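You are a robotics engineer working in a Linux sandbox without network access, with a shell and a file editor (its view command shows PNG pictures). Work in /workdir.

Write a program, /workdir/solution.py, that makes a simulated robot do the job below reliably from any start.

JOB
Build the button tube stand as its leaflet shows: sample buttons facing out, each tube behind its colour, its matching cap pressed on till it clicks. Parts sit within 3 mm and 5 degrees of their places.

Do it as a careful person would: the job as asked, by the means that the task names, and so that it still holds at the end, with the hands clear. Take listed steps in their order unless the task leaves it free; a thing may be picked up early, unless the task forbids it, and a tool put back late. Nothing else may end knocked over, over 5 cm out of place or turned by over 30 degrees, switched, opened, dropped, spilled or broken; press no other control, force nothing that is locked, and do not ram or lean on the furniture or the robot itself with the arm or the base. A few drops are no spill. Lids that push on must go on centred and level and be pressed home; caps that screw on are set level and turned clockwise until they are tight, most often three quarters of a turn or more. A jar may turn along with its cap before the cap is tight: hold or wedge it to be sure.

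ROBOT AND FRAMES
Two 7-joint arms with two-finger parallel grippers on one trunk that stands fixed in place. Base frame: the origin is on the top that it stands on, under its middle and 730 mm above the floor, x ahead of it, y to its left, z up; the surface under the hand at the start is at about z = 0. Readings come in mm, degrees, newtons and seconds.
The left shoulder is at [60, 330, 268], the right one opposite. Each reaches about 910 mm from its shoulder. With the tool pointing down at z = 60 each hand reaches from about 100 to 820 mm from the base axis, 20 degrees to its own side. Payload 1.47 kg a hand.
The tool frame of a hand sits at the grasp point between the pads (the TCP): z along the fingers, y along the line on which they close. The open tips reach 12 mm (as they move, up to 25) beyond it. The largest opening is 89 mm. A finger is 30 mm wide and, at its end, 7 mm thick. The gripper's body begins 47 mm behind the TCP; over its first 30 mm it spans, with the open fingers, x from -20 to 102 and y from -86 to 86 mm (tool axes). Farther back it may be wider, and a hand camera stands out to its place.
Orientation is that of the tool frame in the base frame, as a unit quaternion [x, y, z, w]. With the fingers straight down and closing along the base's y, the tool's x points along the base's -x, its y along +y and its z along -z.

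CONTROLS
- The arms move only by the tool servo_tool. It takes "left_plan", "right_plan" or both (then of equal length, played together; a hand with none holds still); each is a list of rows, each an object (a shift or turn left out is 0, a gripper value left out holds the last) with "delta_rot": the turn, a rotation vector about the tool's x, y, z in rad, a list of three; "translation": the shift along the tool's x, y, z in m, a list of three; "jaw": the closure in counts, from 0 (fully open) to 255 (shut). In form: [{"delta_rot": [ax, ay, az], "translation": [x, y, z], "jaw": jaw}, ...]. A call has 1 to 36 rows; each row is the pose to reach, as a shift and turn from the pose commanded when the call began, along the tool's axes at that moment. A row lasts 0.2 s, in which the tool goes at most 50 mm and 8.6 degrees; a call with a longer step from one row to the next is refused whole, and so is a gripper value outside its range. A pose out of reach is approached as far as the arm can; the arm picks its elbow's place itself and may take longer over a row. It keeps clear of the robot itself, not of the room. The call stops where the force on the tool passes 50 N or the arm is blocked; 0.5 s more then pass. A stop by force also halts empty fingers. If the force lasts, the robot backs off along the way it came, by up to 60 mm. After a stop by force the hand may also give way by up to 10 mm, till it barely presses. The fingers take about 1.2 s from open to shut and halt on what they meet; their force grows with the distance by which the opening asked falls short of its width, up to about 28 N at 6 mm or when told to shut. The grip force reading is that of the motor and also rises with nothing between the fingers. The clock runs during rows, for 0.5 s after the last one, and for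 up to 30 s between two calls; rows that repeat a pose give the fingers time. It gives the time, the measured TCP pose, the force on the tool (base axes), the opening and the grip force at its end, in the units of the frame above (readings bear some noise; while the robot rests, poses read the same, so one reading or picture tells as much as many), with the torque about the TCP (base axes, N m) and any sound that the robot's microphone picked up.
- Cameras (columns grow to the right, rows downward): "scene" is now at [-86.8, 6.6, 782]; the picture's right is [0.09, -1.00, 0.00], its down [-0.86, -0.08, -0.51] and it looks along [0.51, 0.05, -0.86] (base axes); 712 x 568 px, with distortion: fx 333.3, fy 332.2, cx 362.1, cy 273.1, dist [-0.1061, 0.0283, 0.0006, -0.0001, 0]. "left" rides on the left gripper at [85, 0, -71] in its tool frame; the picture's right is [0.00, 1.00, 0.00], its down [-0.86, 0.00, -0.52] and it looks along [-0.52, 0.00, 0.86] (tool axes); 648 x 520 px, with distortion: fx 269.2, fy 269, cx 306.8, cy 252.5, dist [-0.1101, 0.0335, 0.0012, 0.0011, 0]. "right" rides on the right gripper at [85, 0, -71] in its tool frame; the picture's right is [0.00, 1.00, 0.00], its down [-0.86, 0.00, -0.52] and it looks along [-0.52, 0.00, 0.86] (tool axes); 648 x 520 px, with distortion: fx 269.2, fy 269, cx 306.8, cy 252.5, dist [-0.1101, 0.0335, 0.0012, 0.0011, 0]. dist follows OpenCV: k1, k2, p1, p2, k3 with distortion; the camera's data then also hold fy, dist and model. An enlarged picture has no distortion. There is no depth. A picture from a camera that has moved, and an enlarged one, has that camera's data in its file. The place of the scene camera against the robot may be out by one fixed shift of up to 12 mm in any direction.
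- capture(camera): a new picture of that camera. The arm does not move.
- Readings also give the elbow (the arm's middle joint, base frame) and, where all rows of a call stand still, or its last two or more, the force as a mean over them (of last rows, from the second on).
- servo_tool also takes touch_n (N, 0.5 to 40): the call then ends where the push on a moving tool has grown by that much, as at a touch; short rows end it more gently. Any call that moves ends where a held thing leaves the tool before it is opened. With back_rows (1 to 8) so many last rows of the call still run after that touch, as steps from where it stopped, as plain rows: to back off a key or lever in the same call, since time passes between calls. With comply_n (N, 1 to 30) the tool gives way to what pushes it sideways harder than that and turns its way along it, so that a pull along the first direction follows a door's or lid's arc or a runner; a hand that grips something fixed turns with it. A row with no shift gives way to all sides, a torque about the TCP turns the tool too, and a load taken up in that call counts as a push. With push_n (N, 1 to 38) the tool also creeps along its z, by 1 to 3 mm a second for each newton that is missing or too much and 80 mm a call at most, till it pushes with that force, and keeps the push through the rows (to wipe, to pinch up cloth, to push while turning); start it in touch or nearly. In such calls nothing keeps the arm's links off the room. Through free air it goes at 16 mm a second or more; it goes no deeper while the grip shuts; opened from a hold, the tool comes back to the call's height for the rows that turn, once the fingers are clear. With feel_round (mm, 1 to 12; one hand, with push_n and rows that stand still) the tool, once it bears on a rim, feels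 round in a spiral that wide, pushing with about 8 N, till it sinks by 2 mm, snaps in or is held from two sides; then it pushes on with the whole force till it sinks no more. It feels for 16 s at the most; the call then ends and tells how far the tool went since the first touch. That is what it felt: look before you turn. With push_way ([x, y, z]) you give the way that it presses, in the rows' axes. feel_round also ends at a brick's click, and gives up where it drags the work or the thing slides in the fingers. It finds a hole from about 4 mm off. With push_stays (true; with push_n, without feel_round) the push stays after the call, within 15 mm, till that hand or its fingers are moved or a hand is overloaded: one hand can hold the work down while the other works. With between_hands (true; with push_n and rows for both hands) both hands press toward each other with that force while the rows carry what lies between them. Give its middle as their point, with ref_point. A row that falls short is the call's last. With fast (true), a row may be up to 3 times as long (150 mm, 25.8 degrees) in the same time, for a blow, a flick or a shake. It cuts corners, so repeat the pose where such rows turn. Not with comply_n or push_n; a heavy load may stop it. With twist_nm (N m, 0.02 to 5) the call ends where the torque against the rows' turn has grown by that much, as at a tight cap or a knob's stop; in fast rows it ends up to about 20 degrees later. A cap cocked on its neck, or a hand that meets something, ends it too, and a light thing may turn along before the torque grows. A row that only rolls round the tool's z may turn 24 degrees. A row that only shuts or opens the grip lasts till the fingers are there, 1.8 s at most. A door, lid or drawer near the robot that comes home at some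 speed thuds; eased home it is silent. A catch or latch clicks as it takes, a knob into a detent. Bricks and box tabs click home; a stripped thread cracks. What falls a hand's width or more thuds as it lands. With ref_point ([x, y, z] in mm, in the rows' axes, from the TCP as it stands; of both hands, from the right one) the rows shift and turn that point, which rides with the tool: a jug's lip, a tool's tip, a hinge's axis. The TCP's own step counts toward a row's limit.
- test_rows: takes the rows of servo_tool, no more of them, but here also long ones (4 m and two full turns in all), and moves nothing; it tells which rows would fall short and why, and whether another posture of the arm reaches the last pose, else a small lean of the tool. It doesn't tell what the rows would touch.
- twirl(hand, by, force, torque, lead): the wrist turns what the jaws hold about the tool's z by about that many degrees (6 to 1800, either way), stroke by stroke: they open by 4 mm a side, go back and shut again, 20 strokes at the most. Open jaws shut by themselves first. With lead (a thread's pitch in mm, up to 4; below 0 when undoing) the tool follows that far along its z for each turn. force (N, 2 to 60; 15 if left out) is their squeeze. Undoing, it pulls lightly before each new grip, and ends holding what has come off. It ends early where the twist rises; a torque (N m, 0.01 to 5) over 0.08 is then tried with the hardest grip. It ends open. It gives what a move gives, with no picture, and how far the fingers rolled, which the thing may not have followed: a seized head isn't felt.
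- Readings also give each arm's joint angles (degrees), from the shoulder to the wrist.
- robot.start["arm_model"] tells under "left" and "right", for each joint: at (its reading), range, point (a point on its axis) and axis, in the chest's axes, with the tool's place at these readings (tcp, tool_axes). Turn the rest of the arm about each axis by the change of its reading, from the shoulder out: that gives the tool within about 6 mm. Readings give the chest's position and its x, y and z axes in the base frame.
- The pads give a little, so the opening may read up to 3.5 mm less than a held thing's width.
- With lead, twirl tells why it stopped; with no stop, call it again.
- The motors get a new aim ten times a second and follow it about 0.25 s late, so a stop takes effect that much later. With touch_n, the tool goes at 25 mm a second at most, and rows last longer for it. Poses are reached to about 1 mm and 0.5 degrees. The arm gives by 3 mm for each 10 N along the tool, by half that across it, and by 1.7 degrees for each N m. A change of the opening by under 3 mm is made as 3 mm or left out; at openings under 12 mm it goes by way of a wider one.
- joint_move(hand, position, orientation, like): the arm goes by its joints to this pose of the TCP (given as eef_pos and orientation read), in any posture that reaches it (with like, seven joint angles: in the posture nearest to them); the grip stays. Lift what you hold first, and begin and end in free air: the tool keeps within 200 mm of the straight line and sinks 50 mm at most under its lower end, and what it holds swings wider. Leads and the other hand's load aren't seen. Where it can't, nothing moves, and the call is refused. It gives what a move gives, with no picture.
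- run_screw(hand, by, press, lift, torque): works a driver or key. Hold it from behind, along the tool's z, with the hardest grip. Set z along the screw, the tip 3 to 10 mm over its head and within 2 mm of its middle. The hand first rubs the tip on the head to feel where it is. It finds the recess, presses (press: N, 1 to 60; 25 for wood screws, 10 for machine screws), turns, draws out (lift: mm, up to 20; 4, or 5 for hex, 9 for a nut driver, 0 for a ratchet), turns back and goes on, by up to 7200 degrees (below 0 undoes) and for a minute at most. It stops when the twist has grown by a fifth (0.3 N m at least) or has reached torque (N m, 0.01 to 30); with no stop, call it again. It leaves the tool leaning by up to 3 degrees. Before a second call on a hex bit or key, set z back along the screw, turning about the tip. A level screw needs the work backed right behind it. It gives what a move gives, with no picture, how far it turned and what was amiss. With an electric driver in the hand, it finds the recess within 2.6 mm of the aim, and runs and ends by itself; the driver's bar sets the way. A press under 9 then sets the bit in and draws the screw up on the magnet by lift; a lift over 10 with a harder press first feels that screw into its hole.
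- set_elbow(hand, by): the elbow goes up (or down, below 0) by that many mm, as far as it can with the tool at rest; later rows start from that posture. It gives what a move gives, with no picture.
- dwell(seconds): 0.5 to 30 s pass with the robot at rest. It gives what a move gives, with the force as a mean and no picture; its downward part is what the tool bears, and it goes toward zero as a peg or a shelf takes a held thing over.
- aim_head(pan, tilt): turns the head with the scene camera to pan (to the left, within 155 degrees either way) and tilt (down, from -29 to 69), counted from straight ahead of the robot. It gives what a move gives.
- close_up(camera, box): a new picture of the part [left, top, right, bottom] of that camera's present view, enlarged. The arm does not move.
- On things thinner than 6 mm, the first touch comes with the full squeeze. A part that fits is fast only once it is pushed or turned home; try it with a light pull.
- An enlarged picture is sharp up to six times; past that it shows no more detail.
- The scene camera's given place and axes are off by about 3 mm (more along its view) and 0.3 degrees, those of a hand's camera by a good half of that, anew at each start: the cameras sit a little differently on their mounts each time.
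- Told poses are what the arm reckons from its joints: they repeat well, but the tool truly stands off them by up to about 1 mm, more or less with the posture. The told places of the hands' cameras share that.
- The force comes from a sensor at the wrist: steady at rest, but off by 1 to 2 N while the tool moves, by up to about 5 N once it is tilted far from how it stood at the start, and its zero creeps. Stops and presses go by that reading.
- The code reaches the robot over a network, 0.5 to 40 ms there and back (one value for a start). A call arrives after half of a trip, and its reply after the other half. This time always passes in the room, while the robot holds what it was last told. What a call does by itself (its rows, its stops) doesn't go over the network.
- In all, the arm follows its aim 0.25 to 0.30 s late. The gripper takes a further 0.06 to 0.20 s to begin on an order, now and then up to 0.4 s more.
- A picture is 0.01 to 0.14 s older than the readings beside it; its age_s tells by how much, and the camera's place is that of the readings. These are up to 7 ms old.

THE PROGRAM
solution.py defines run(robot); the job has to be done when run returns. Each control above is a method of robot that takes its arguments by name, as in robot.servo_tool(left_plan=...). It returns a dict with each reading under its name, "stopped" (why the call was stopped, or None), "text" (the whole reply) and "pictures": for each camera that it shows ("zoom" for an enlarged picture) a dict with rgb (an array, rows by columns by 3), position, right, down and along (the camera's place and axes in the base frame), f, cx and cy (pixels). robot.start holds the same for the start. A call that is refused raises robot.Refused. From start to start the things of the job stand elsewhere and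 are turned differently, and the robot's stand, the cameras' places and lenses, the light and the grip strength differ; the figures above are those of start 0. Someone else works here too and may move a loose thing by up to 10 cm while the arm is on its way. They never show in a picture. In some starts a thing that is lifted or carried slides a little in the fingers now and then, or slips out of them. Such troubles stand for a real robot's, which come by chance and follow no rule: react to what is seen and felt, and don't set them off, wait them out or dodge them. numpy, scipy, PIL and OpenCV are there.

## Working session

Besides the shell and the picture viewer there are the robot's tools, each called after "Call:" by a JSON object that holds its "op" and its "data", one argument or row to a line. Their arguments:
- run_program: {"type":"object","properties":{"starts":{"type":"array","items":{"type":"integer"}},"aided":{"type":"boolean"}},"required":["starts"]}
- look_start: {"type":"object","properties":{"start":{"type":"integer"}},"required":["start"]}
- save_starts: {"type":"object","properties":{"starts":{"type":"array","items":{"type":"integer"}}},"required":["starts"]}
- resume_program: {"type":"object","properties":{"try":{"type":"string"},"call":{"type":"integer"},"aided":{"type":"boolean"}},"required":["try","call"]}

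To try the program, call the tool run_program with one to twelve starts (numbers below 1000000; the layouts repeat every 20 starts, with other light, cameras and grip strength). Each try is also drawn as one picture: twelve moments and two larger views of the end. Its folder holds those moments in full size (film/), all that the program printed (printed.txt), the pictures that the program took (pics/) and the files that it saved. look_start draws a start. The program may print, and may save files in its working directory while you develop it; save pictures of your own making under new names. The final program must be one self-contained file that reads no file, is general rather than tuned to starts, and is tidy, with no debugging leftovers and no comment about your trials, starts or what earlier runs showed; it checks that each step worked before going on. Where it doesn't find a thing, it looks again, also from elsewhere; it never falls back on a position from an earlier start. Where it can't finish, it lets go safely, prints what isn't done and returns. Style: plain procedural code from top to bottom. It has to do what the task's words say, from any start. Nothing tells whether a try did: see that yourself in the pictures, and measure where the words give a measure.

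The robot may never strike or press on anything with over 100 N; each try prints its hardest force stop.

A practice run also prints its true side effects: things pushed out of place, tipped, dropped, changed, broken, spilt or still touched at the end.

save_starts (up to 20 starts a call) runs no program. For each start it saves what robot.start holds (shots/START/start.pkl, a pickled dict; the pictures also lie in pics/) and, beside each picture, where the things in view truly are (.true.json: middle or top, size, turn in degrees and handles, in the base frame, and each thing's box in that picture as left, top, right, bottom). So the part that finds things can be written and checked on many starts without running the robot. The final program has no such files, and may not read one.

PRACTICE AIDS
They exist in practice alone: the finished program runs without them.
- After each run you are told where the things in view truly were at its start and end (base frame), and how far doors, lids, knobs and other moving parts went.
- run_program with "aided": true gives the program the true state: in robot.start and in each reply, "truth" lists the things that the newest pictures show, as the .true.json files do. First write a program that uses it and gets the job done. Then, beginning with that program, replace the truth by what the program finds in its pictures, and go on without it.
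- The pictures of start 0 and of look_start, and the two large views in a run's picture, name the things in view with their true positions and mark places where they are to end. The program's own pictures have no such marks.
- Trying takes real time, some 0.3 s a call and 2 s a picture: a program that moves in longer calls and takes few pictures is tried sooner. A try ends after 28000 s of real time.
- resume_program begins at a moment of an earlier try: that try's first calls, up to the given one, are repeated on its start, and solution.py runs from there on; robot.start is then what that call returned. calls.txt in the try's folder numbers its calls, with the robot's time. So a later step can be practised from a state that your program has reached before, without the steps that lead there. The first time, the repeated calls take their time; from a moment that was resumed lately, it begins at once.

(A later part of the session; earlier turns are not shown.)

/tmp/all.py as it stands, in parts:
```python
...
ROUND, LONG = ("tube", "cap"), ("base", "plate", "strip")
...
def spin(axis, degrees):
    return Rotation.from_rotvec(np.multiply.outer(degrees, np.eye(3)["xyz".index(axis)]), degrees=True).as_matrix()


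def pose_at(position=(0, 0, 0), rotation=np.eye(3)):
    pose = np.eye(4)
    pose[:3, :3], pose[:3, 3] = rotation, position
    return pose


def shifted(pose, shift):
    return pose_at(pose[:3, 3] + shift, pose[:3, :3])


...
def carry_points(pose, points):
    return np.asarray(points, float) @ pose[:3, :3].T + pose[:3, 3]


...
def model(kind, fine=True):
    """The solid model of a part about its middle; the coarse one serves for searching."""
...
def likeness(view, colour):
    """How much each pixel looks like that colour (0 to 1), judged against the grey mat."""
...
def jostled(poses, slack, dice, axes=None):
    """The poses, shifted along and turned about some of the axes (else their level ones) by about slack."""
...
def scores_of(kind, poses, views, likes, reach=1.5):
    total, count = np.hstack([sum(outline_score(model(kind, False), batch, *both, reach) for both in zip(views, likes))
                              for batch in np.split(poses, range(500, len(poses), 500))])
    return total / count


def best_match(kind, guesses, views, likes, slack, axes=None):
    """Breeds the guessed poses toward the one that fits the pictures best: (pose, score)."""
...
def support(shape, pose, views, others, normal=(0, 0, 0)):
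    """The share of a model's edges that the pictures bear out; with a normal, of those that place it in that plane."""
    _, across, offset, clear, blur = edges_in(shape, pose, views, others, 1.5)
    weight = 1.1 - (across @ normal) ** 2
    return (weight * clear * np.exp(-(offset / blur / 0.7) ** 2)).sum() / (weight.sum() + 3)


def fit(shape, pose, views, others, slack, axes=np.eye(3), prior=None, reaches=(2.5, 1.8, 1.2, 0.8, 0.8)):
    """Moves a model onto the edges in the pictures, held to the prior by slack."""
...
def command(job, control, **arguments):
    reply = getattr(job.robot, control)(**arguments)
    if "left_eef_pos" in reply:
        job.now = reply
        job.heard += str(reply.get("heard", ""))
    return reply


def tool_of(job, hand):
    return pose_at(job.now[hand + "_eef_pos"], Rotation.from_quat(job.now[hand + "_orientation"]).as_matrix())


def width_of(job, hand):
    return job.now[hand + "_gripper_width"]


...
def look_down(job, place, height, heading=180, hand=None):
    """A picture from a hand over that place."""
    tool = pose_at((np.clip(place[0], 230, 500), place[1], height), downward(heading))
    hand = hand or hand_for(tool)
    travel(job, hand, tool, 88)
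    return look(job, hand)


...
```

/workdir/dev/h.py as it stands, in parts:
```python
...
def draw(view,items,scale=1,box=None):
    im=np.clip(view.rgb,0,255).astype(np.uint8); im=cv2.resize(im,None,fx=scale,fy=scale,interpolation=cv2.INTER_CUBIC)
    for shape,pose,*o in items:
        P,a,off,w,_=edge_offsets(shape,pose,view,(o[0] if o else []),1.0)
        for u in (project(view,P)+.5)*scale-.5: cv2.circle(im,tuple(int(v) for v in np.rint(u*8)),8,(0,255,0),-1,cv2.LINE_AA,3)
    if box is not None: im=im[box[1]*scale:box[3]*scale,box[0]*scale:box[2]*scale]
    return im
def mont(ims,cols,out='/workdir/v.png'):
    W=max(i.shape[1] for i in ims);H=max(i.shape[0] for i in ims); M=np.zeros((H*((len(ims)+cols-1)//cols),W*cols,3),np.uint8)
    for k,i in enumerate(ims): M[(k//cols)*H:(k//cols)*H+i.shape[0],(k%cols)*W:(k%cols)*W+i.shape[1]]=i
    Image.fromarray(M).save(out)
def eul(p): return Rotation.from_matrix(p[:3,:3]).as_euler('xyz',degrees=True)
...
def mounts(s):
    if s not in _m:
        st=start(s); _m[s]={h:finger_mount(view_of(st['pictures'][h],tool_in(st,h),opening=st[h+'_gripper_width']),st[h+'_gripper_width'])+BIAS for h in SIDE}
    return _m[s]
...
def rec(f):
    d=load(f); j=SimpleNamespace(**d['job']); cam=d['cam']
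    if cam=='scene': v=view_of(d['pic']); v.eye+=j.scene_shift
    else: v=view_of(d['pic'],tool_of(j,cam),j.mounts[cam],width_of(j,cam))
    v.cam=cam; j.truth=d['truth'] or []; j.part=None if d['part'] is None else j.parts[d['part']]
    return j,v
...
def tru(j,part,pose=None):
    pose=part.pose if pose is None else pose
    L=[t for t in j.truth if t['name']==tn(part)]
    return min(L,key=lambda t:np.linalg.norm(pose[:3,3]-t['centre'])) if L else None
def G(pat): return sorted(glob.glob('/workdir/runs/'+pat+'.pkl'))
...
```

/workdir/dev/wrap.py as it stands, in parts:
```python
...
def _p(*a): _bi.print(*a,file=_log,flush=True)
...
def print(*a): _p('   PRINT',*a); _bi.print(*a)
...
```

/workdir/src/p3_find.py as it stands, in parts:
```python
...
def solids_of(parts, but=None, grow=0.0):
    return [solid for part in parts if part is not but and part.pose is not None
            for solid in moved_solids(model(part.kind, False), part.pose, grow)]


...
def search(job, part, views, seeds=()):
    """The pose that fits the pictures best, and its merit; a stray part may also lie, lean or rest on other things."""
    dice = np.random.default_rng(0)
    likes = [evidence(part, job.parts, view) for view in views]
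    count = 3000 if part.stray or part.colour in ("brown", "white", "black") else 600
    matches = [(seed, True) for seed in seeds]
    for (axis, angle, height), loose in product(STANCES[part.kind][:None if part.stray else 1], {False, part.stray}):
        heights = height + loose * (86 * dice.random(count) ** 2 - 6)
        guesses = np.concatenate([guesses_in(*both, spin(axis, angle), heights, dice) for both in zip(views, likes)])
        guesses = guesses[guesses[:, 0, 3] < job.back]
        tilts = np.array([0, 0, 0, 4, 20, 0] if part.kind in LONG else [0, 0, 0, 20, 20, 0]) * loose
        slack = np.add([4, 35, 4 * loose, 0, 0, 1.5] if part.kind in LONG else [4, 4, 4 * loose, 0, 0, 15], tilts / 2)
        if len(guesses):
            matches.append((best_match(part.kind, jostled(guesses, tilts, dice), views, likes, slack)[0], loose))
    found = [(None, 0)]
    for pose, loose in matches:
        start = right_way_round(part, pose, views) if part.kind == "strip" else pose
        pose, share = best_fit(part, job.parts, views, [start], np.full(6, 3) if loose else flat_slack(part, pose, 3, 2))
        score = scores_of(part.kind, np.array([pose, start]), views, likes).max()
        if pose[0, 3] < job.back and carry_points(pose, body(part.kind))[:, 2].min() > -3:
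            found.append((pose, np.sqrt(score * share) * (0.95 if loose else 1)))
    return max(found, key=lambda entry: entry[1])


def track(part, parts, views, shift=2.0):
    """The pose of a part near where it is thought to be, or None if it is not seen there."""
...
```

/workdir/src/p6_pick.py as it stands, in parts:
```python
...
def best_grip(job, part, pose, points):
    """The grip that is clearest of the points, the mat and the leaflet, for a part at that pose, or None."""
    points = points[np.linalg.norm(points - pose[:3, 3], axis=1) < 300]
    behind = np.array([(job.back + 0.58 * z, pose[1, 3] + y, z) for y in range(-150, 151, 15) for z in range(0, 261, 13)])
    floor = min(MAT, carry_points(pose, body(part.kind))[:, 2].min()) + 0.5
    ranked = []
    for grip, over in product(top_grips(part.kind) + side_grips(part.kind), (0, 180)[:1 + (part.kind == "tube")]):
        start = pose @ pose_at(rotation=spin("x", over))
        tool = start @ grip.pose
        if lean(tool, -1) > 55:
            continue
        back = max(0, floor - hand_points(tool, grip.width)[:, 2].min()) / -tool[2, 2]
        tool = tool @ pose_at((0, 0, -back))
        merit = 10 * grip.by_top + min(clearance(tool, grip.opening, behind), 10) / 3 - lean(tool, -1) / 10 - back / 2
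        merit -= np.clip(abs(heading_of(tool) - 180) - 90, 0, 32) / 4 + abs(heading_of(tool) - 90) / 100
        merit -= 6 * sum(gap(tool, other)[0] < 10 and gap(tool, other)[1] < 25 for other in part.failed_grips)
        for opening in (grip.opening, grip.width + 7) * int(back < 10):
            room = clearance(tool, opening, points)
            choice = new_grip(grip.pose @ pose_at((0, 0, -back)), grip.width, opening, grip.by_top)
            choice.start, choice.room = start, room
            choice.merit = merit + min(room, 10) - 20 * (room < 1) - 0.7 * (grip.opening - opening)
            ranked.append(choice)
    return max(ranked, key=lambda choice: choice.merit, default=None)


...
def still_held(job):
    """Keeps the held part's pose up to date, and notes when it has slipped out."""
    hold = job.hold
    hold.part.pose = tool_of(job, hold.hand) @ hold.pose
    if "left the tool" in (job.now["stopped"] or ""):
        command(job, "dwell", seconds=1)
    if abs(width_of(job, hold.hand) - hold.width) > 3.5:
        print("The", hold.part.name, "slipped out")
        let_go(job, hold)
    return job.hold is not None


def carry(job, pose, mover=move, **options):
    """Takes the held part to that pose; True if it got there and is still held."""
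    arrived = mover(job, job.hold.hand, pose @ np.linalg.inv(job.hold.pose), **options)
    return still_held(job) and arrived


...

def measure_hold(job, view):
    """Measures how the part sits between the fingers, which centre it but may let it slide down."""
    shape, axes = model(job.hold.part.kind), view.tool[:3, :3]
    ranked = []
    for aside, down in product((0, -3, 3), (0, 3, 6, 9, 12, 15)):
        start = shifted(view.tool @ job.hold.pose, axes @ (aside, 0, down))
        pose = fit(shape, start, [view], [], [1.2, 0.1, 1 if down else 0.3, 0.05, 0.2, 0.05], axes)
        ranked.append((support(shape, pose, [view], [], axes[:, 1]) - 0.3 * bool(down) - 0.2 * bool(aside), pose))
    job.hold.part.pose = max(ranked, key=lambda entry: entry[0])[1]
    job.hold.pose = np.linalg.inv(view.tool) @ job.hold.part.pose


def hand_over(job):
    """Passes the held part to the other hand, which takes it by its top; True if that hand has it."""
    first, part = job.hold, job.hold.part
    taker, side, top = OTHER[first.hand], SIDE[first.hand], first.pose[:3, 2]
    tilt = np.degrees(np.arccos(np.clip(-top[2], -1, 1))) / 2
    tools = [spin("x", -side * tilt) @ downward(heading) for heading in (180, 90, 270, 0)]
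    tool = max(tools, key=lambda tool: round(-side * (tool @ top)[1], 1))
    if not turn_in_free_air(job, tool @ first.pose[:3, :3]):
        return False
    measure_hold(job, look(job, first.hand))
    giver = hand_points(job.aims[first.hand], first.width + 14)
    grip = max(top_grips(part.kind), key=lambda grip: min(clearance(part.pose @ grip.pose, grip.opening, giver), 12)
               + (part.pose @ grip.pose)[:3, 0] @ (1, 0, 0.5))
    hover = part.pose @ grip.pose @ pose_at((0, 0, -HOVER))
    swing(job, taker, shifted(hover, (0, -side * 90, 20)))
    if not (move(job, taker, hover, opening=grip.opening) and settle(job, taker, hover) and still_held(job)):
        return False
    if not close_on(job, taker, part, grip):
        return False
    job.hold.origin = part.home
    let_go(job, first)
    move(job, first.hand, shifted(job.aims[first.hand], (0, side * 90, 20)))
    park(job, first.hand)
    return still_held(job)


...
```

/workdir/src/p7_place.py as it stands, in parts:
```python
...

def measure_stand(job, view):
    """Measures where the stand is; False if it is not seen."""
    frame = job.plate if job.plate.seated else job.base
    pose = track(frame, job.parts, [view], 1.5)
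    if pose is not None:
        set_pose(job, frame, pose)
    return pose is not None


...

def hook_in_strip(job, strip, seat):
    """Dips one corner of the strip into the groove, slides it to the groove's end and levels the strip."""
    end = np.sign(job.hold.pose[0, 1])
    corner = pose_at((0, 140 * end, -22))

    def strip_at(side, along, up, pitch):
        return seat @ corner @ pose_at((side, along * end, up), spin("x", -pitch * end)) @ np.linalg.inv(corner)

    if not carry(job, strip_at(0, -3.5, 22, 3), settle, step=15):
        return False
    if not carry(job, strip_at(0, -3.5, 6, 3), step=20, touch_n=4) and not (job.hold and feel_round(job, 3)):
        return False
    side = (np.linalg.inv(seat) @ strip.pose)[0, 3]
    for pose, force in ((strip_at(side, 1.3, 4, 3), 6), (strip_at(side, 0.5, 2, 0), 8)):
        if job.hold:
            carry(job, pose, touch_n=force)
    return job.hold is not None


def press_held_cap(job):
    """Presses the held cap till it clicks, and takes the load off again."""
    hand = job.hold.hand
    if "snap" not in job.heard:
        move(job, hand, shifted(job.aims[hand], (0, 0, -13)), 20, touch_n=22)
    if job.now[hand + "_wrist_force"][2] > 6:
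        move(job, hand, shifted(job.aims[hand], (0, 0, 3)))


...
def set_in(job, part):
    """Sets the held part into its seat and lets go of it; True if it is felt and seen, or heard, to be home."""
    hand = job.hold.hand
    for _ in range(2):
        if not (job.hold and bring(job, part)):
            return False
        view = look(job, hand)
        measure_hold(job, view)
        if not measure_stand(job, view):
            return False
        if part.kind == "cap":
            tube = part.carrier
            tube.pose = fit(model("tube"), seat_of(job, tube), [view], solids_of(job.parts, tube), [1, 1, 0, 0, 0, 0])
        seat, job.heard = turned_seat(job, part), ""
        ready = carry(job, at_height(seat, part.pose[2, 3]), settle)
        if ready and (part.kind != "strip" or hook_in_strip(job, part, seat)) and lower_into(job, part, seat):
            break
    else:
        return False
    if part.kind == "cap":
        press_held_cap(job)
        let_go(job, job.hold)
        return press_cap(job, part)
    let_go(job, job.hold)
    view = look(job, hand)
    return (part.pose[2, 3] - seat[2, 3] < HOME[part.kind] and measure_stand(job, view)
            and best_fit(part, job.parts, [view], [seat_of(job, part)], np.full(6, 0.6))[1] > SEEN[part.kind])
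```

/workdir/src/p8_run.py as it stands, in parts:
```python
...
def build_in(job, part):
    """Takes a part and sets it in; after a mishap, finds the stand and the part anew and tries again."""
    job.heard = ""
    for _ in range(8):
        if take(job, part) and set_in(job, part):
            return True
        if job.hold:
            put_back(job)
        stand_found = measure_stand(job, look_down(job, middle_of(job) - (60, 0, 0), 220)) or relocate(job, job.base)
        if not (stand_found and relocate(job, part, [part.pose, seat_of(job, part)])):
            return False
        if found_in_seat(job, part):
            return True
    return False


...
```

```bash
cd /workdir && cp -r src dev/src_0600 && python - <<'E'
import re
def sub(f,a,b):
    s=open(f).read(); assert s.count(a)==1,(f,a,s.count(a)); open(f,'w').write(s.replace(a,b))
f='src/p6_pick.py'
s=open(f).read()
i=s.index('def measure_hold'); j=s.index('def hand_over')
s=s[:i]+'''def measure_hold(job, view):
    """Measures how the part sits between the fingers, which centre it but may let it slide down."""
    part, axes = job.hold.part, view.tool[:3, :3]
    shape, ranked = model(part.kind), []
    edge_on = part.kind == "strip" and job.hold.by_top  # then its slide doesn't show, and is felt later
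    for down in range(0, 1 if edge_on else 19, 2):
        start = shifted(view.tool @ job.hold.pose, axes @ (0, 0, down))
        pose = fit(shape, start, [view], [], [1, 0.1, 0.7 if down else 0.3, 0.05, 0.2, 0.05], axes)
        score = scores_of(part.kind, pose[None], [view], [likeness(view, part.colour)])[0]
        ranked.append((support(shape, pose, [view], [], axes[:, 1]) * score * (1 if down else 1.2), pose))
    part.pose = max(ranked, key=lambda entry: entry[0])[1]
    job.hold.pose = np.linalg.inv(view.tool) @ part.pose


'''+s[j:]
open(f,'w').write(s)
sub(f,'''    if "left the tool" in (job.now["stopped"] or ""):
        command(job, "dwell", seconds=1)
    if abs(width_of(job, hold.hand) - hold.width) > 3.5:
        print''','''    if "left the tool" in (job.now["stopped"] or "") or abs(width_of(job, hold.hand) - hold.width) > 3.5:
        command(job, "dwell", seconds=1)
    if width_of(job, hold.hand) < 3:
        print''')
sub(f,'''        for opening in (grip.opening, grip.width + 7) * int(back < 10):''','''        for opening in (grip.opening, grip.width + 5) * int(back < 10):''')
f='src/p7_place.py'
s=open(f).read()
i=s.index('def hook_in_strip'); j=s.index('def press_held_cap')
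s=s[:i]+'''def hook_in_strip(job, strip, seat):
    """Levels the strip on the base, dips a corner into the groove, draws that to the groove's side and end."""
    end = np.sign(job.hold.pose[0, 1])
    corner = pose_at((-3, 140 * end, -22))

    def strip_at(back, along, up, pitch=0, roll=0):
        turn = spin("x", -pitch * end) @ spin("y", -roll)
        return seat @ corner @ pose_at((back, along * end, up), turn) @ np.linalg.inv(corner)

    if carry(job, strip_at(-10, 0, 45), step=20, touch_n=4):
        carry(job, strip_at(-10, 0, 8), step=20, touch_n=4)
    if not job.hold or strip.pose[2, 3] - seat[2, 3] > 36:
        return False
    job.hold.pose = np.linalg.inv(tool_of(job, job.hold.hand)) @ pose_at((*strip.pose[:2, 3], seat[2, 3] + 14), seat[:3, :3])
    if not carry(job, strip_at(3, -5, 19, 4, 12), settle, step=15):
        return False
    for way in ((2.5, -5, 11.5, 4, 12), (-1.5, -5, 11, 4, 12), (-0.7, -5, 6, 4, 0), (0, 3, 6, 4, 0), (0, 4, 2, 0, 0)):
        if job.hold:
            carry(job, strip_at(*way), step=10, touch_n=8)
    return job.hold is not None


'''+s[j:]
open(f,'w').write(s)
sub(f,'''def measure_stand(job, view):
    """Measures where the stand is; False if it is not seen."""
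    frame = job.plate if job.plate.seated else job.base
''','''def measure_stand(job, part, view):
    """Measures where the stand is, by the piece that is to take the part; False if it is not seen."""
    frame = job.plate if part.kind in ROUND else job.base
''')
sub(f,'if not measure_stand(job, view):','if not measure_stand(job, part, view):')
sub(f,'and measure_stand(job, view)\n','and measure_stand(job, part, view)\n')
sub('src/p8_run.py','measure_stand(job, look_down(','measure_stand(job, part, look_down(')
sub('src/p3_find.py','matches = [(seed, True) for seed in seeds]','matches = [(seed, True, 1.2) for seed in seeds]')
sub('src/p3_find.py','matches.append((best_match(part.kind, jostled(guesses, tilts, dice), views, likes, slack)[0], loose))','''pose = best_match(part.kind, jostled(guesses, tilts, dice), views, likes, slack)[0]
            matches.append((pose, loose, 0.95 if loose else 1))''')
sub('src/p3_find.py','for pose, loose in matches:','for pose, loose, odds in matches:')
sub('src/p3_find.py','np.sqrt(score * share) * (0.95 if loose else 1)','np.sqrt(score * share) * odds')
E
cat > dev/t44.py <<'E'
from h import *
for f in G('020_start*/*sample_strip_set_in*'):
    j,v=rec(f)
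    p=track(j.base,j.parts,[v],1.5); t=tru(j,j.base)
    if p is None or t is None: print(f[-50:],p is None,t is None); continue
    print(f[18:60],f'{support(model("base"),p,[v],solids_of(j.parts,j.base)):.2f}',p[:3,3]-t['centre'],f"{(eul(p)[2]-t['yaw'])%180-90:.2f}",(p-j.base.pose)[:3,3])
E
cd dev && python t44.py
```

```text
runs/020_start31/018_sample_strip_set_in_right.pkl False True
runs/020_start31/019_sample_strip_set_in_right.pkl False True
runs/020_start32/019_sample_strip_set_in_right.pkl False True
runs/020_start32/020_sample_strip_set_in_right.pkl False True
/runs/020_start32/045_sample_strip_set_in_left.pkl False True
/runs/020_start32/046_sample_strip_set_in_left.pkl False True
/runs/020_start33/018_sample_strip_set_in_left.pkl False True
/runs/020_start33/019_sample_strip_set_in_left.pkl False True
/runs/020_start34/018_sample_strip_set_in_left.pkl False True
/runs/020_start34/019_sample_strip_set_in_left.pkl False True
/runs/020_start35/018_sample_strip_set_in_left.pkl False True
/runs/020_start35/019_sample_strip_set_in_left.pkl False True
runs/020_start36/018_sample_strip_set_in_right.pkl False True
runs/020_start36/019_sample_strip_set_in_right.pkl False True
runs/020_start37/018_sample_strip_set_in_right.pkl False True
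runs/020_start37/019_sample_strip_set_in_right.pkl False True
runs/020_start39/018_sample_strip_set_in_right.pkl False True
runs/020_start39/019_sample_strip_set_in_right.pkl False True
/runs/020_start40/018_sample_strip_set_in_left.pkl False True
/runs/020_start40/019_sample_strip_set_in_left.pkl False True
/runs/020_start41/018_sample_strip_set_in_left.pkl False True
/runs/020_start41/019_sample_strip_set_in_left.pkl False True
/runs/020_start42/018_sample_strip_set_in_left.pkl False True
/runs/020_start42/019_sample_strip_set_in_left.pkl False True
```

```bash
cd /workdir/dev && cat > t44.py <<'E'
from h import *
ims=[]
for f in G('020_start*/*sample_strip_set_in*'):
    j,v=rec(f)
    p=track(j.base,j.parts,[v],1.5); q=track(j.plate,j.parts,[v],1.5); t=tru(j,j.plate)
    qb=q@np.linalg.inv(j.plate.seat)
    print(f[18:46],f'{support(model("base"),p,[v],solids_of(j.parts,j.base)):.2f}','base-plate',(p-qb)[:2,3],f'{eul(p)[2]-eul(q)[2]:.2f}','vs plate truth',(carry_points(p,(12,0,57))-t['centre'])[:2],f"{(eul(p)[2]-t['yaw'])%180-90:.2f}")
    if len(ims)<2: ims.append(draw(v,[(model('base'),p,solids_of(j.parts,j.base)+v.hand)],1))
mont(ims,2)
E
python t44.py
```

```text
start31/018_sample_strip_set 0.92 base-plate [ 0.09 -0.5 ] 0.19 vs plate truth [ 0.11 -0.55] -0.18
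start31/019_sample_strip_set 0.73 base-plate [0.09 1.68] 0.19 vs plate truth [-0.46  1.96] -0.15
start32/019_sample_strip_set 0.93 base-plate [-0.38 -0.29] -0.14 vs plate truth [-0.42 -1.96] 0.21
start32/020_sample_strip_set 0.69 base-plate [3.09 6.65] 0.13 vs plate truth [3.13 5.99] 0.58
start32/045_sample_strip_set 0.90 base-plate [-0.78 -0.8 ] -0.00 vs plate truth [-1.6  -0.59] 0.38
start32/046_sample_strip_set 0.87 base-plate [-0.66  0.85] 0.07 vs plate truth [-0.86  1.43] 0.34
start33/018_sample_strip_set 0.87 base-plate [-0.17  0.03] 0.07 vs plate truth [-0.41  0.53] 0.09
start33/019_sample_strip_set 0.82 base-plate [-0.39 -2.47] -0.10 vs plate truth [-0.02 -2.28] 0.07
start34/018_sample_strip_set 0.92 base-plate [-0.1  -0.28] -0.07 vs plate truth [-0.02 -0.95] -0.12
start34/019_sample_strip_set 0.88 base-plate [-0.27 -1.79] -0.00 vs plate truth [-0.42 -1.23] 0.05
start35/018_sample_strip_set 0.91 base-plate [-0.32  0.66] -0.06 vs plate truth [0.31 1.02] -0.10
start35/019_sample_strip_set 0.70 base-plate [ 0.38 -1.05] -0.13 vs plate truth [ 0.96 -1.07] -0.69
start36/018_sample_strip_set 0.91 base-plate [-0.57  0.38] 0.07 vs plate truth [0.44 0.55] -0.01
start36/019_sample_strip_set 0.69 base-plate [-0.09  1.99] -0.16 vs plate truth [0.15 2.12] -0.28
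start37/018_sample_strip_set 0.90 base-plate [-0.27  0.14] -0.14 vs plate truth [-0.96  0.53] -0.02
start37/019_sample_strip_set 0.87 base-plate [-0.64 -0.66] -0.01 vs plate truth [-0.41  0.42] 0.12
start39/018_sample_strip_set 0.92 base-plate [-0.56  0.01] 0.00 vs plate truth [-0.41  0.23] 0.01
start39/019_sample_strip_set 0.61 base-plate [-0.09 -4.39] -0.34 vs plate truth [-0.39 -4.23] -0.72
start40/018_sample_strip_set 0.87 base-plate [-0.09  0.46] -0.14 vs plate truth [0.6  1.23] -0.01
start40/019_sample_strip_set 0.81 base-plate [-0.66  0.69] 0.01 vs plate truth [-0.65  0.78] 0.07
start41/018_sample_strip_set 0.91 base-plate [0.53 0.04] -0.09 vs plate truth [-1.02 -0.29] -0.18
start41/019_sample_strip_set 0.84 base-plate [ 0.14 -0.54] -0.28 vs plate truth [-0.26 -0.41] -0.27
start42/018_sample_strip_set 0.88 base-plate [-0.15 -0.8 ] -0.03 vs plate truth [ 0.15 -0.23] -0.22
start42/019_sample_strip_set 0.85 base-plate [-0.58  1.75] -0.04 vs plate truth [0.17 2.52] -0.10
```

View /workdir/v.png

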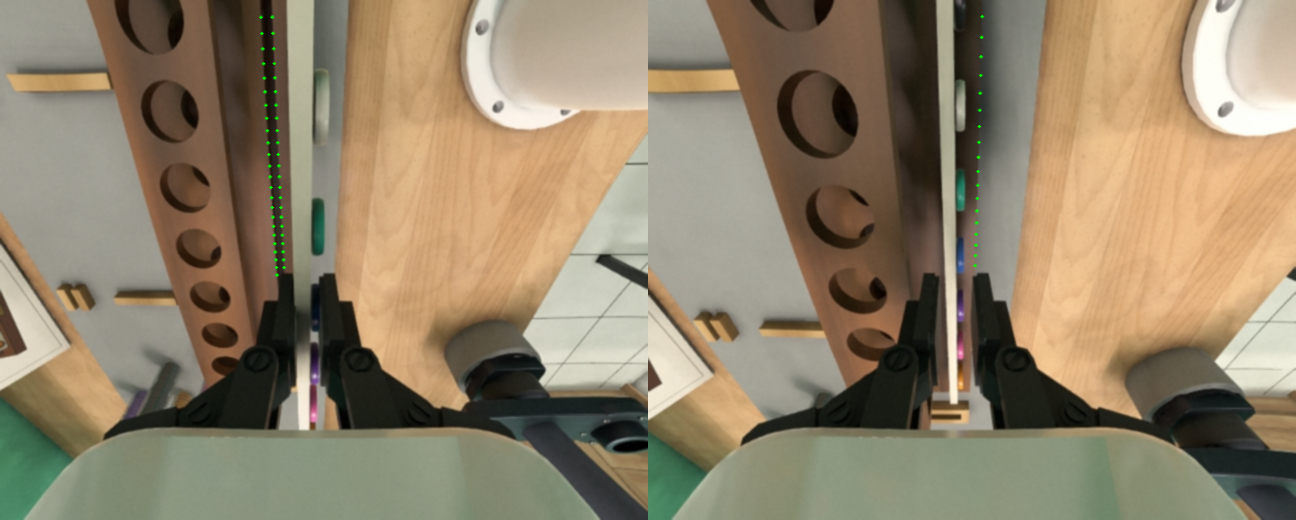

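```bash
cd /workdir && python - <<'E'
def sub(f,a,b):
    s=open(f).read(); assert s.count(a)==1,(f,a,s.count(a)); open(f,'w').write(s.replace(a,b))
f='src/p7_place.py'
sub(f,'''def measure_stand(job, part, view):
    """Measures where the stand is, by the piece that is to take the part; False if it is not seen."""
    frame = job.plate if part.kind in ROUND else job.base
''','''def measure_stand(job, view):
    """Measures where the stand is; False if it is not seen."""
    frame = job.plate if job.plate.seated else job.base
''')
sub(f,'if not measure_stand(job, part, view):','if not measure_stand(job, view):')
sub(f,'and measure_stand(job, part, view)\n','and measure_stand(job, view)\n')
sub('src/p8_run.py','measure_stand(job, part, look_down(','measure_stand(job, look_down(')
E
cat > dev/xS.py <<'E'

# ======== strip test with injected errors
_h=hook_in_strip
def hook_in_strip(job,strip,seat):
    r=np.random.default_rng(int(abs(job.mounts['left'][0]*1e5)))
    e=r.choice([-1,1],3)*[1.5,1.5,0.3]
    _p('   INJECT',e)
    return _h(job,strip,seat@pose_at((e[0],e[1],0),spin('z',e[2])))
_D.update(drops=[],until=4,cap=600)
E
./mk.sh dev/drop.py dev/xS.py
```

```text
(no output)
```

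Call:
{"op": "run_program", "data": {
  "starts": [31,32,33,34,35,36,37,38],
  "aided": true
}}

```text
start 31: the program ran to its end; ended at 148 s after 86 calls; force stops 0; side effects: none; picture: runs/021_start31/film.png
truly, at the start (base frame, mm): holed plate middle [405.0, -200.0, 26.0], turned -90.0 degrees; sample strip middle [488.0, -200.0, 31.0], turned -90.0 degrees; end piece middle [270.0, 45.0, 45.0], turned -90.0 degrees; end piece middle [270.0, -445.0, 45.0], turned -90.0 degrees; orange button tube middle [415.0, 95.0, 54.0], turned -90.0 degrees; pink button tube middle [350.0, 25.0, 54.0], turned -90.0 degrees; purple button tube middle [480.0, 95.0, 54.0], turned -90.0 degrees; blue button tube middle [350.0, 165.0, 54.0], turned -90.0 degrees; teal button tube middle [415.0, 165.0, 54.0], turned -90.0 degrees; white button tube middle [350.0, 95.0, 54.0], turned -90.0 degrees; black button tube middle [415.0, 25.0, 54.0], turned -90.0 degrees; orange tube cap middle [350.0, -495.0, 19.0], turned -90.0 degrees; pink tube cap middle [431.0, -575.0, 19.0], turned 59.0 degrees; purple tube cap middle [415.0, -425.0, 19.0], turned -90.0 degrees; blue tube cap middle [480.0, -495.0, 19.0], turned -90.0 degrees; teal tube cap middle [350.0, -425.0, 19.0], turned -90.0 degrees
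truly, at the end (base frame, mm): holed plate middle [301.0, -206.0, 78.0], turned -90.0 degrees; sample strip middle [252.0, -207.0, 41.0], turned -90.0 degrees; end piece middle [300.0, -53.0, 56.0], turned -90.0 degrees; end piece middle [301.0, -359.0, 56.0], turned -90.0 degrees; orange button tube middle [415.0, 95.0, 54.0], turned -90.0 degrees; pink button tube middle [350.0, 25.0, 54.0], turned -90.0 degrees; purple button tube middle [480.0, 95.0, 54.0], turned -90.0 degrees; blue button tube middle [350.0, 165.0, 54.0], turned -90.0 degrees; teal button tube middle [415.0, 165.0, 54.0], turned -90.0 degrees; white button tube middle [350.0, 95.0, 54.0], turned -90.0 degrees; black button tube middle [415.0, 25.0, 54.0], turned -90.0 degrees; orange tube cap middle [350.0, -495.0, 19.0], turned -90.0 degrees; pink tube cap middle [431.0, -575.0, 19.0], turned 59.0 degrees; purple tube cap middle [415.0, -425.0, 19.0], turned -90.0 degrees; blue tube cap middle [480.0, -495.0, 19.0], turned -90.0 degrees; teal tube cap middle [350.0, -425.0, 19.0], turned -90.0 degrees

start 32: the program ran to its end; ended at 146 s after 89 calls; force stops 0; side effects: none; picture: runs/021_start32/film.png
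truly, at the start (base frame, mm): holed plate middle [405.0, -200.0, 26.0], turned -90.0 degrees; sample strip middle [488.0, -200.0, 31.0], turned -90.0 degrees; end piece middle [270.0, 45.0, 45.0], turned -90.0 degrees; end piece middle [270.0, -445.0, 45.0], turned -90.0 degrees; orange button tube middle [415.0, 95.0, 54.0], turned -90.0 degrees; pink button tube middle [350.0, 25.0, 54.0], turned -90.0 degrees; purple button tube middle [480.0, 95.0, 54.0], turned -90.0 degrees; blue button tube middle [350.0, 165.0, 54.0], turned -90.0 degrees; teal button tube middle [415.0, 165.0, 54.0], turned -90.0 degrees; white button tube middle [350.0, 95.0, 54.0], turned -90.0 degrees; black button tube middle [415.0, 25.0, 54.0], turned -90.0 degrees; orange tube cap middle [350.0, -495.0, 19.0], turned -90.0 degrees; pink tube cap middle [415.0, -565.0, 19.0], turned -90.0 degrees; purple tube cap middle [401.0, -430.0, 19.0], turned -167.0 degrees; blue tube cap middle [480.0, -495.0, 19.0], turned -90.0 degrees; teal tube cap middle [345.0, -411.0, 19.0], turned -99.0 degrees
truly, at the end (base frame, mm): holed plate middle [305.0, -202.0, 78.0], turned -89.0 degrees; sample strip middle [256.0, -203.0, 41.0], turned -89.0 degrees; end piece middle [303.0, -49.0, 56.0], turned -89.0 degrees; end piece middle [306.0, -355.0, 56.0], turned -89.0 degrees; orange button tube middle [415.0, 95.0, 54.0], turned -90.0 degrees; pink button tube middle [350.0, 25.0, 54.0], turned -90.0 degrees; purple button tube middle [480.0, 95.0, 54.0], turned -90.0 degrees; blue button tube middle [350.0, 165.0, 54.0], turned -90.0 degrees; teal button tube middle [415.0, 165.0, 54.0], turned -90.0 degrees; white button tube middle [350.0, 95.0, 54.0], turned -90.0 degrees; black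 button tube middle [415.0, 25.0, 54.0], turned -90.0 degrees; orange tube cap middle [350.0, -495.0, 19.0], turned -90.0 degrees; pink tube cap middle [415.0, -565.0, 19.0], turned -90.0 degrees; purple tube cap middle [401.0, -430.0, 19.0], turned -167.0 degrees; blue tube cap middle [480.0, -495.0, 19.0], turned -90.0 degrees; teal tube cap middle [345.0, -411.0, 19.0], turned -99.0 degrees

start 33: the program ran to its end; ended at 161 s after 91 calls; force stops 0; side effects: none; picture: runs/021_start33/film.png
truly, at the start (base frame, mm): holed plate middle [355.0, 0.0, 26.0], turned -90.0 degrees; sample strip middle [438.0, 0.0, 31.0], turned -90.0 degrees; end piece middle [220.0, 245.0, 45.0], turned -90.0 degrees; end piece middle [220.0, -245.0, 45.0], turned -90.0 degrees; orange button tube middle [365.0, 295.0, 54.0], turned -90.0 degrees; pink button tube middle [300.0, 225.0, 54.0], turned -90.0 degrees; purple button tube middle [430.0, 295.0, 54.0], turned -90.0 degrees; blue button tube middle [300.0, 365.0, 54.0], turned -90.0 degrees; teal button tube middle [365.0, 365.0, 54.0], turned -90.0 degrees; white button tube middle [300.0, 295.0, 54.0], turned -90.0 degrees; black button tube middle [365.0, 225.0, 54.0], turned -90.0 degrees; orange tube cap middle [300.0, -295.0, 19.0], turned -90.0 degrees; pink tube cap middle [365.0, -365.0, 19.0], turned -90.0 degrees; purple tube cap middle [374.0, -242.0, 19.0], turned 166.0 degrees; blue tube cap middle [439.0, -284.0, 19.0], turned -36.0 degrees; teal tube cap middle [300.0, -225.0, 19.0], turned -90.0 degrees
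truly, at the end (base frame, mm): holed plate middle [252.0, -7.0, 78.0], turned -90.0 degrees; sample strip middle [203.0, -8.0, 41.0], turned -90.0 degrees; end piece middle [251.0, 145.0, 56.0], turned -90.0 degrees; end piece middle [252.0, -161.0, 56.0], turned -90.0 degrees; orange button tube middle [365.0, 295.0, 54.0], turned -90.0 degrees; pink button tube middle [300.0, 225.0, 54.0], turned -90.0 degrees; purple button tube middle [430.0, 295.0, 54.0], turned -90.0 degrees; blue button tube middle [300.0, 365.0, 54.0], turned -90.0 degrees; teal button tube middle [365.0, 365.0, 54.0], turned -90.0 degrees; white button tube middle [300.0, 295.0, 54.0], turned -90.0 degrees; black button tube middle [365.0, 225.0, 54.0], turned -90.0 degrees; orange tube cap middle [300.0, -295.0, 19.0], turned -90.0 degrees; pink tube cap middle [365.0, -365.0, 19.0], turned -90.0 degrees; purple tube cap middle [374.0, -242.0, 19.0], turned 166.0 degrees; blue tube cap middle [439.0, -284.0, 19.0], turned -36.0 degrees; teal tube cap middle [300.0, -225.0, 19.0], turned -90.0 degrees

start 34: the program ran to its end; ended at 452 s after 209 calls; force stops 1, the hardest at 50 N; side effects: pressed on wall front with the arm or base; picture: runs/021_start34/film.png
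truly, at the start (base frame, mm): holed plate middle [355.0, 0.0, 26.0], turned -90.0 degrees; sample strip middle [438.0, 0.0, 31.0], turned -90.0 degrees; end piece middle [220.0, 245.0, 45.0], turned -90.0 degrees; end piece middle [220.0, -245.0, 45.0], turned -90.0 degrees; orange button tube middle [365.0, 295.0, 54.0], turned -90.0 degrees; pink button tube middle [300.0, 225.0, 54.0], turned -90.0 degrees; purple button tube middle [430.0, 295.0, 54.0], turned -90.0 degrees; blue button tube middle [312.0, 365.0, 54.0], turned 165.0 degrees; teal button tube middle [380.0, 384.0, 54.0], turned -56.0 degrees; white button tube middle [300.0, 295.0, 54.0], turned -90.0 degrees; black button tube middle [365.0, 225.0, 54.0], turned -90.0 degrees; orange tube cap middle [300.0, -295.0, 19.0], turned -90.0 degrees; pink tube cap middle [365.0, -365.0, 19.0], turned -90.0 degrees; purple tube cap middle [365.0, -225.0, 19.0], turned -90.0 degrees; blue tube cap middle [430.0, -295.0, 19.0], turned -90.0 degrees; teal tube cap middle [300.0, -225.0, 19.0], turned -90.0 degrees
truly, at the end (base frame, mm): holed plate middle [253.0, 1.0, 78.0], turned -90.0 degrees; sample strip middle [474.0, 0.0, 15.0], turned -90.0 degrees; end piece middle [252.0, 153.0, 56.0], turned -90.0 degrees; end piece middle [252.0, -153.0, 56.0], turned -90.0 degrees; orange button tube middle [365.0, 295.0, 54.0], turned -90.0 degrees; pink button tube middle [300.0, 225.0, 54.0], turned -90.0 degrees; purple button tube middle [430.0, 295.0, 54.0], turned -90.0 degrees; blue button tube middle [312.0, 365.0, 54.0], turned 165.0 degrees; teal button tube middle [380.0, 384.0, 54.0], turned -56.0 degrees; white button tube middle [300.0, 295.0, 54.0], turned -90.0 degrees; black button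 tube middle [365.0, 225.0, 54.0], turned -90.0 degrees; orange tube cap middle [300.0, -295.0, 19.0], turned -90.0 degrees; pink tube cap middle [365.0, -365.0, 19.0], turned -90.0 degrees; purple tube cap middle [365.0, -225.0, 19.0], turned -90.0 degrees; blue tube cap middle [430.0, -295.0, 19.0], turned -90.0 degrees; teal tube cap middle [300.0, -225.0, 19.0], turned -90.0 degrees
FAILED sample strip

start 35: the program ran to its end; ended at 149 s after 90 calls; force stops 0; side effects: none; picture: runs/021_start35/film.png
truly, at the start (base frame, mm): holed plate middle [355.0, 0.0, 26.0], turned -90.0 degrees; sample strip middle [438.0, 0.0, 31.0], turned -90.0 degrees; end piece middle [220.0, 245.0, 45.0], turned -90.0 degrees; end piece middle [220.0, -245.0, 45.0], turned -90.0 degrees; orange button tube middle [365.0, 295.0, 54.0], turned -90.0 degrees; pink button tube middle [300.0, 225.0, 54.0], turned -90.0 degrees; purple button tube middle [430.0, 295.0, 54.0], turned -90.0 degrees; blue button tube middle [300.0, 365.0, 54.0], turned -90.0 degrees; teal button tube middle [365.0, 365.0, 54.0], turned -90.0 degrees; white button tube middle [300.0, 295.0, 54.0], turned -90.0 degrees; black button tube middle [365.0, 225.0, 54.0], turned -90.0 degrees; orange tube cap middle [300.0, -295.0, 19.0], turned -90.0 degrees; pink tube cap middle [365.0, -365.0, 19.0], turned -90.0 degrees; purple tube cap middle [373.0, -222.0, 19.0], turned -117.0 degrees; blue tube cap middle [441.0, -310.0, 19.0], turned -9.0 degrees; teal tube cap middle [300.0, -225.0, 19.0], turned -90.0 degrees
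truly, at the end (base frame, mm): holed plate middle [250.0, -8.0, 78.0], turned -90.0 degrees; sample strip middle [202.0, -8.0, 41.0], turned -90.0 degrees; end piece middle [250.0, 145.0, 56.0], turned -90.0 degrees; end piece middle [250.0, -161.0, 56.0], turned -90.0 degrees; orange button tube middle [365.0, 295.0, 54.0], turned -90.0 degrees; pink button tube middle [300.0, 225.0, 54.0], turned -90.0 degrees; purple button tube middle [430.0, 295.0, 54.0], turned -90.0 degrees; blue button tube middle [300.0, 365.0, 54.0], turned -90.0 degrees; teal button tube middle [365.0, 365.0, 54.0], turned -90.0 degrees; white button tube middle [300.0, 295.0, 54.0], turned -90.0 degrees; black button tube middle [365.0, 225.0, 54.0], turned -90.0 degrees; orange tube cap middle [300.0, -295.0, 19.0], turned -90.0 degrees; pink tube cap middle [365.0, -365.0, 19.0], turned -90.0 degrees; purple tube cap middle [373.0, -222.0, 19.0], turned -117.0 degrees; blue tube cap middle [441.0, -310.0, 19.0], turned -9.0 degrees; teal tube cap middle [300.0, -225.0, 19.0], turned -90.0 degrees

start 36: the program ran to its end; ended at 153 s after 91 calls; force stops 0; side effects: none; picture: runs/021_start36/film.png
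truly, at the start (base frame, mm): holed plate middle [405.0, -150.0, 26.0], turned -90.0 degrees; sample strip middle [488.0, -150.0, 31.0], turned -90.0 degrees; end piece middle [270.0, 95.0, 45.0], turned -90.0 degrees; end piece middle [270.0, -395.0, 45.0], turned -90.0 degrees; orange button tube middle [415.0, 145.0, 54.0], turned -90.0 degrees; pink button tube middle [350.0, 75.0, 54.0], turned -90.0 degrees; purple button tube middle [480.0, 145.0, 54.0], turned -90.0 degrees; blue button tube middle [350.0, 215.0, 54.0], turned -90.0 degrees; teal button tube middle [415.0, 215.0, 54.0], turned -90.0 degrees; white button tube middle [350.0, 145.0, 54.0], turned -90.0 degrees; black button tube middle [415.0, 75.0, 54.0], turned -90.0 degrees; orange tube cap middle [350.0, -445.0, 19.0], turned -90.0 degrees; pink tube cap middle [415.0, -515.0, 19.0], turned -90.0 degrees; purple tube cap middle [402.0, -361.0, 19.0], turned 75.0 degrees; blue tube cap middle [480.0, -445.0, 19.0], turned -90.0 degrees; teal tube cap middle [350.0, -375.0, 19.0], turned -90.0 degrees
truly, at the end (base frame, mm): holed plate middle [304.0, -158.0, 78.0], turned -90.0 degrees; sample strip middle [255.0, -158.0, 41.0], turned -90.0 degrees; end piece middle [304.0, -5.0, 56.0], turned -90.0 degrees; end piece middle [304.0, -311.0, 56.0], turned -90.0 degrees; orange button tube middle [415.0, 145.0, 54.0], turned -90.0 degrees; pink button tube middle [350.0, 75.0, 54.0], turned -90.0 degrees; purple button tube middle [480.0, 145.0, 54.0], turned -90.0 degrees; blue button tube middle [350.0, 215.0, 54.0], turned -90.0 degrees; teal button tube middle [415.0, 215.0, 54.0], turned -90.0 degrees; white button tube middle [350.0, 145.0, 54.0], turned -90.0 degrees; black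 button tube middle [415.0, 75.0, 54.0], turned -90.0 degrees; orange tube cap middle [350.0, -445.0, 19.0], turned -90.0 degrees; pink tube cap middle [415.0, -515.0, 19.0], turned -90.0 degrees; purple tube cap middle [402.0, -361.0, 19.0], turned 75.0 degrees; blue tube cap middle [480.0, -445.0, 19.0], turned -90.0 degrees; teal tube cap middle [350.0, -375.0, 19.0], turned -90.0 degrees

start 37: the program ran to its end; ended at 151 s after 91 calls; force stops 0; side effects: none; picture: runs/021_start37/film.png
truly, at the start (base frame, mm): holed plate middle [355.0, 0.0, 26.0], turned -90.0 degrees; sample strip middle [438.0, 0.0, 31.0], turned -90.0 degrees; end piece middle [220.0, 245.0, 45.0], turned -90.0 degrees; end piece middle [220.0, -245.0, 45.0], turned -90.0 degrees; orange button tube middle [365.0, 295.0, 54.0], turned -90.0 degrees; pink button tube middle [300.0, 225.0, 54.0], turned -90.0 degrees; purple button tube middle [430.0, 295.0, 54.0], turned -90.0 degrees; blue button tube middle [300.0, 365.0, 54.0], turned -90.0 degrees; teal button tube middle [365.0, 365.0, 54.0], turned -90.0 degrees; white button tube middle [300.0, 295.0, 54.0], turned -90.0 degrees; black button tube middle [365.0, 225.0, 54.0], turned -90.0 degrees; orange tube cap middle [300.0, -295.0, 19.0], turned -90.0 degrees; pink tube cap middle [365.0, -365.0, 19.0], turned -90.0 degrees; purple tube cap middle [365.0, -225.0, 19.0], turned -90.0 degrees; blue tube cap middle [430.0, -295.0, 19.0], turned -90.0 degrees; teal tube cap middle [300.0, -225.0, 19.0], turned -90.0 degrees
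truly, at the end (base frame, mm): holed plate middle [254.0, -4.0, 78.0], turned -90.0 degrees; sample strip middle [205.0, -5.0, 41.0], turned -90.0 degrees; end piece middle [254.0, 149.0, 56.0], turned -90.0 degrees; end piece middle [253.0, -157.0, 56.0], turned -90.0 degrees; orange button tube middle [365.0, 295.0, 54.0], turned -90.0 degrees; pink button tube middle [300.0, 225.0, 54.0], turned -90.0 degrees; purple button tube middle [430.0, 295.0, 54.0], turned -90.0 degrees; blue button tube middle [300.0, 365.0, 54.0], turned -90.0 degrees; teal button tube middle [365.0, 365.0, 54.0], turned -90.0 degrees; white button tube middle [300.0, 295.0, 54.0], turned -90.0 degrees; black button tube middle [365.0, 225.0, 54.0], turned -90.0 degrees; orange tube cap middle [300.0, -295.0, 19.0], turned -90.0 degrees; pink tube cap middle [365.0, -365.0, 19.0], turned -90.0 degrees; purple tube cap middle [365.0, -225.0, 19.0], turned -90.0 degrees; blue tube cap middle [430.0, -295.0, 19.0], turned -90.0 degrees; teal tube cap middle [300.0, -225.0, 19.0], turned -90.0 degrees

start 38: the program ran to its end; ended at 154 s after 90 calls; force stops 0; side effects: none; picture: runs/021_start38/film.png
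truly, at the start (base frame, mm): holed plate middle [405.0, -100.0, 26.0], turned -90.0 degrees; sample strip middle [488.0, -100.0, 31.0], turned -90.0 degrees; end piece middle [270.0, 145.0, 45.0], turned -90.0 degrees; end piece middle [270.0, -345.0, 45.0], turned -90.0 degrees; orange button tube middle [415.0, 195.0, 54.0], turned -90.0 degrees; pink button tube middle [350.0, 125.0, 54.0], turned -90.0 degrees; purple button tube middle [480.0, 195.0, 54.0], turned -90.0 degrees; blue button tube middle [350.0, 265.0, 54.0], turned -90.0 degrees; teal button tube middle [415.0, 265.0, 54.0], turned -90.0 degrees; white button tube middle [350.0, 195.0, 54.0], turned -90.0 degrees; black button tube middle [415.0, 125.0, 54.0], turned -90.0 degrees; orange tube cap middle [350.0, -395.0, 19.0], turned -90.0 degrees; pink tube cap middle [415.0, -465.0, 19.0], turned -90.0 degrees; purple tube cap middle [415.0, -325.0, 19.0], turned -90.0 degrees; blue tube cap middle [480.0, -395.0, 19.0], turned -90.0 degrees; teal tube cap middle [350.0, -325.0, 19.0], turned -90.0 degrees
truly, at the end (base frame, mm): holed plate middle [303.0, -101.0, 78.0], turned -90.0 degrees; sample strip middle [254.0, -101.0, 41.0], turned -91.0 degrees; end piece middle [303.0, 52.0, 56.0], turned -90.0 degrees; end piece middle [301.0, -253.0, 56.0], turned -90.0 degrees; orange button tube middle [415.0, 195.0, 54.0], turned -90.0 degrees; pink button tube middle [350.0, 125.0, 54.0], turned -90.0 degrees; purple button tube middle [480.0, 195.0, 54.0], turned -90.0 degrees; blue button tube middle [350.0, 265.0, 54.0], turned -90.0 degrees; teal button tube middle [415.0, 265.0, 54.0], turned -90.0 degrees; white button tube middle [350.0, 195.0, 54.0], turned -90.0 degrees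; black button tube middle [415.0, 125.0, 54.0], turned -90.0 degrees; orange tube cap middle [350.0, -395.0, 19.0], turned -90.0 degrees; pink tube cap middle [415.0, -465.0, 19.0], turned -90.0 degrees; purple tube cap middle [415.0, -325.0, 19.0], turned -90.0 degrees; blue tube cap middle [480.0, -395.0, 19.0], turned -90.0 degrees; teal tube cap middle [350.0, -325.0, 19.0], turned -90.0 degrees
```

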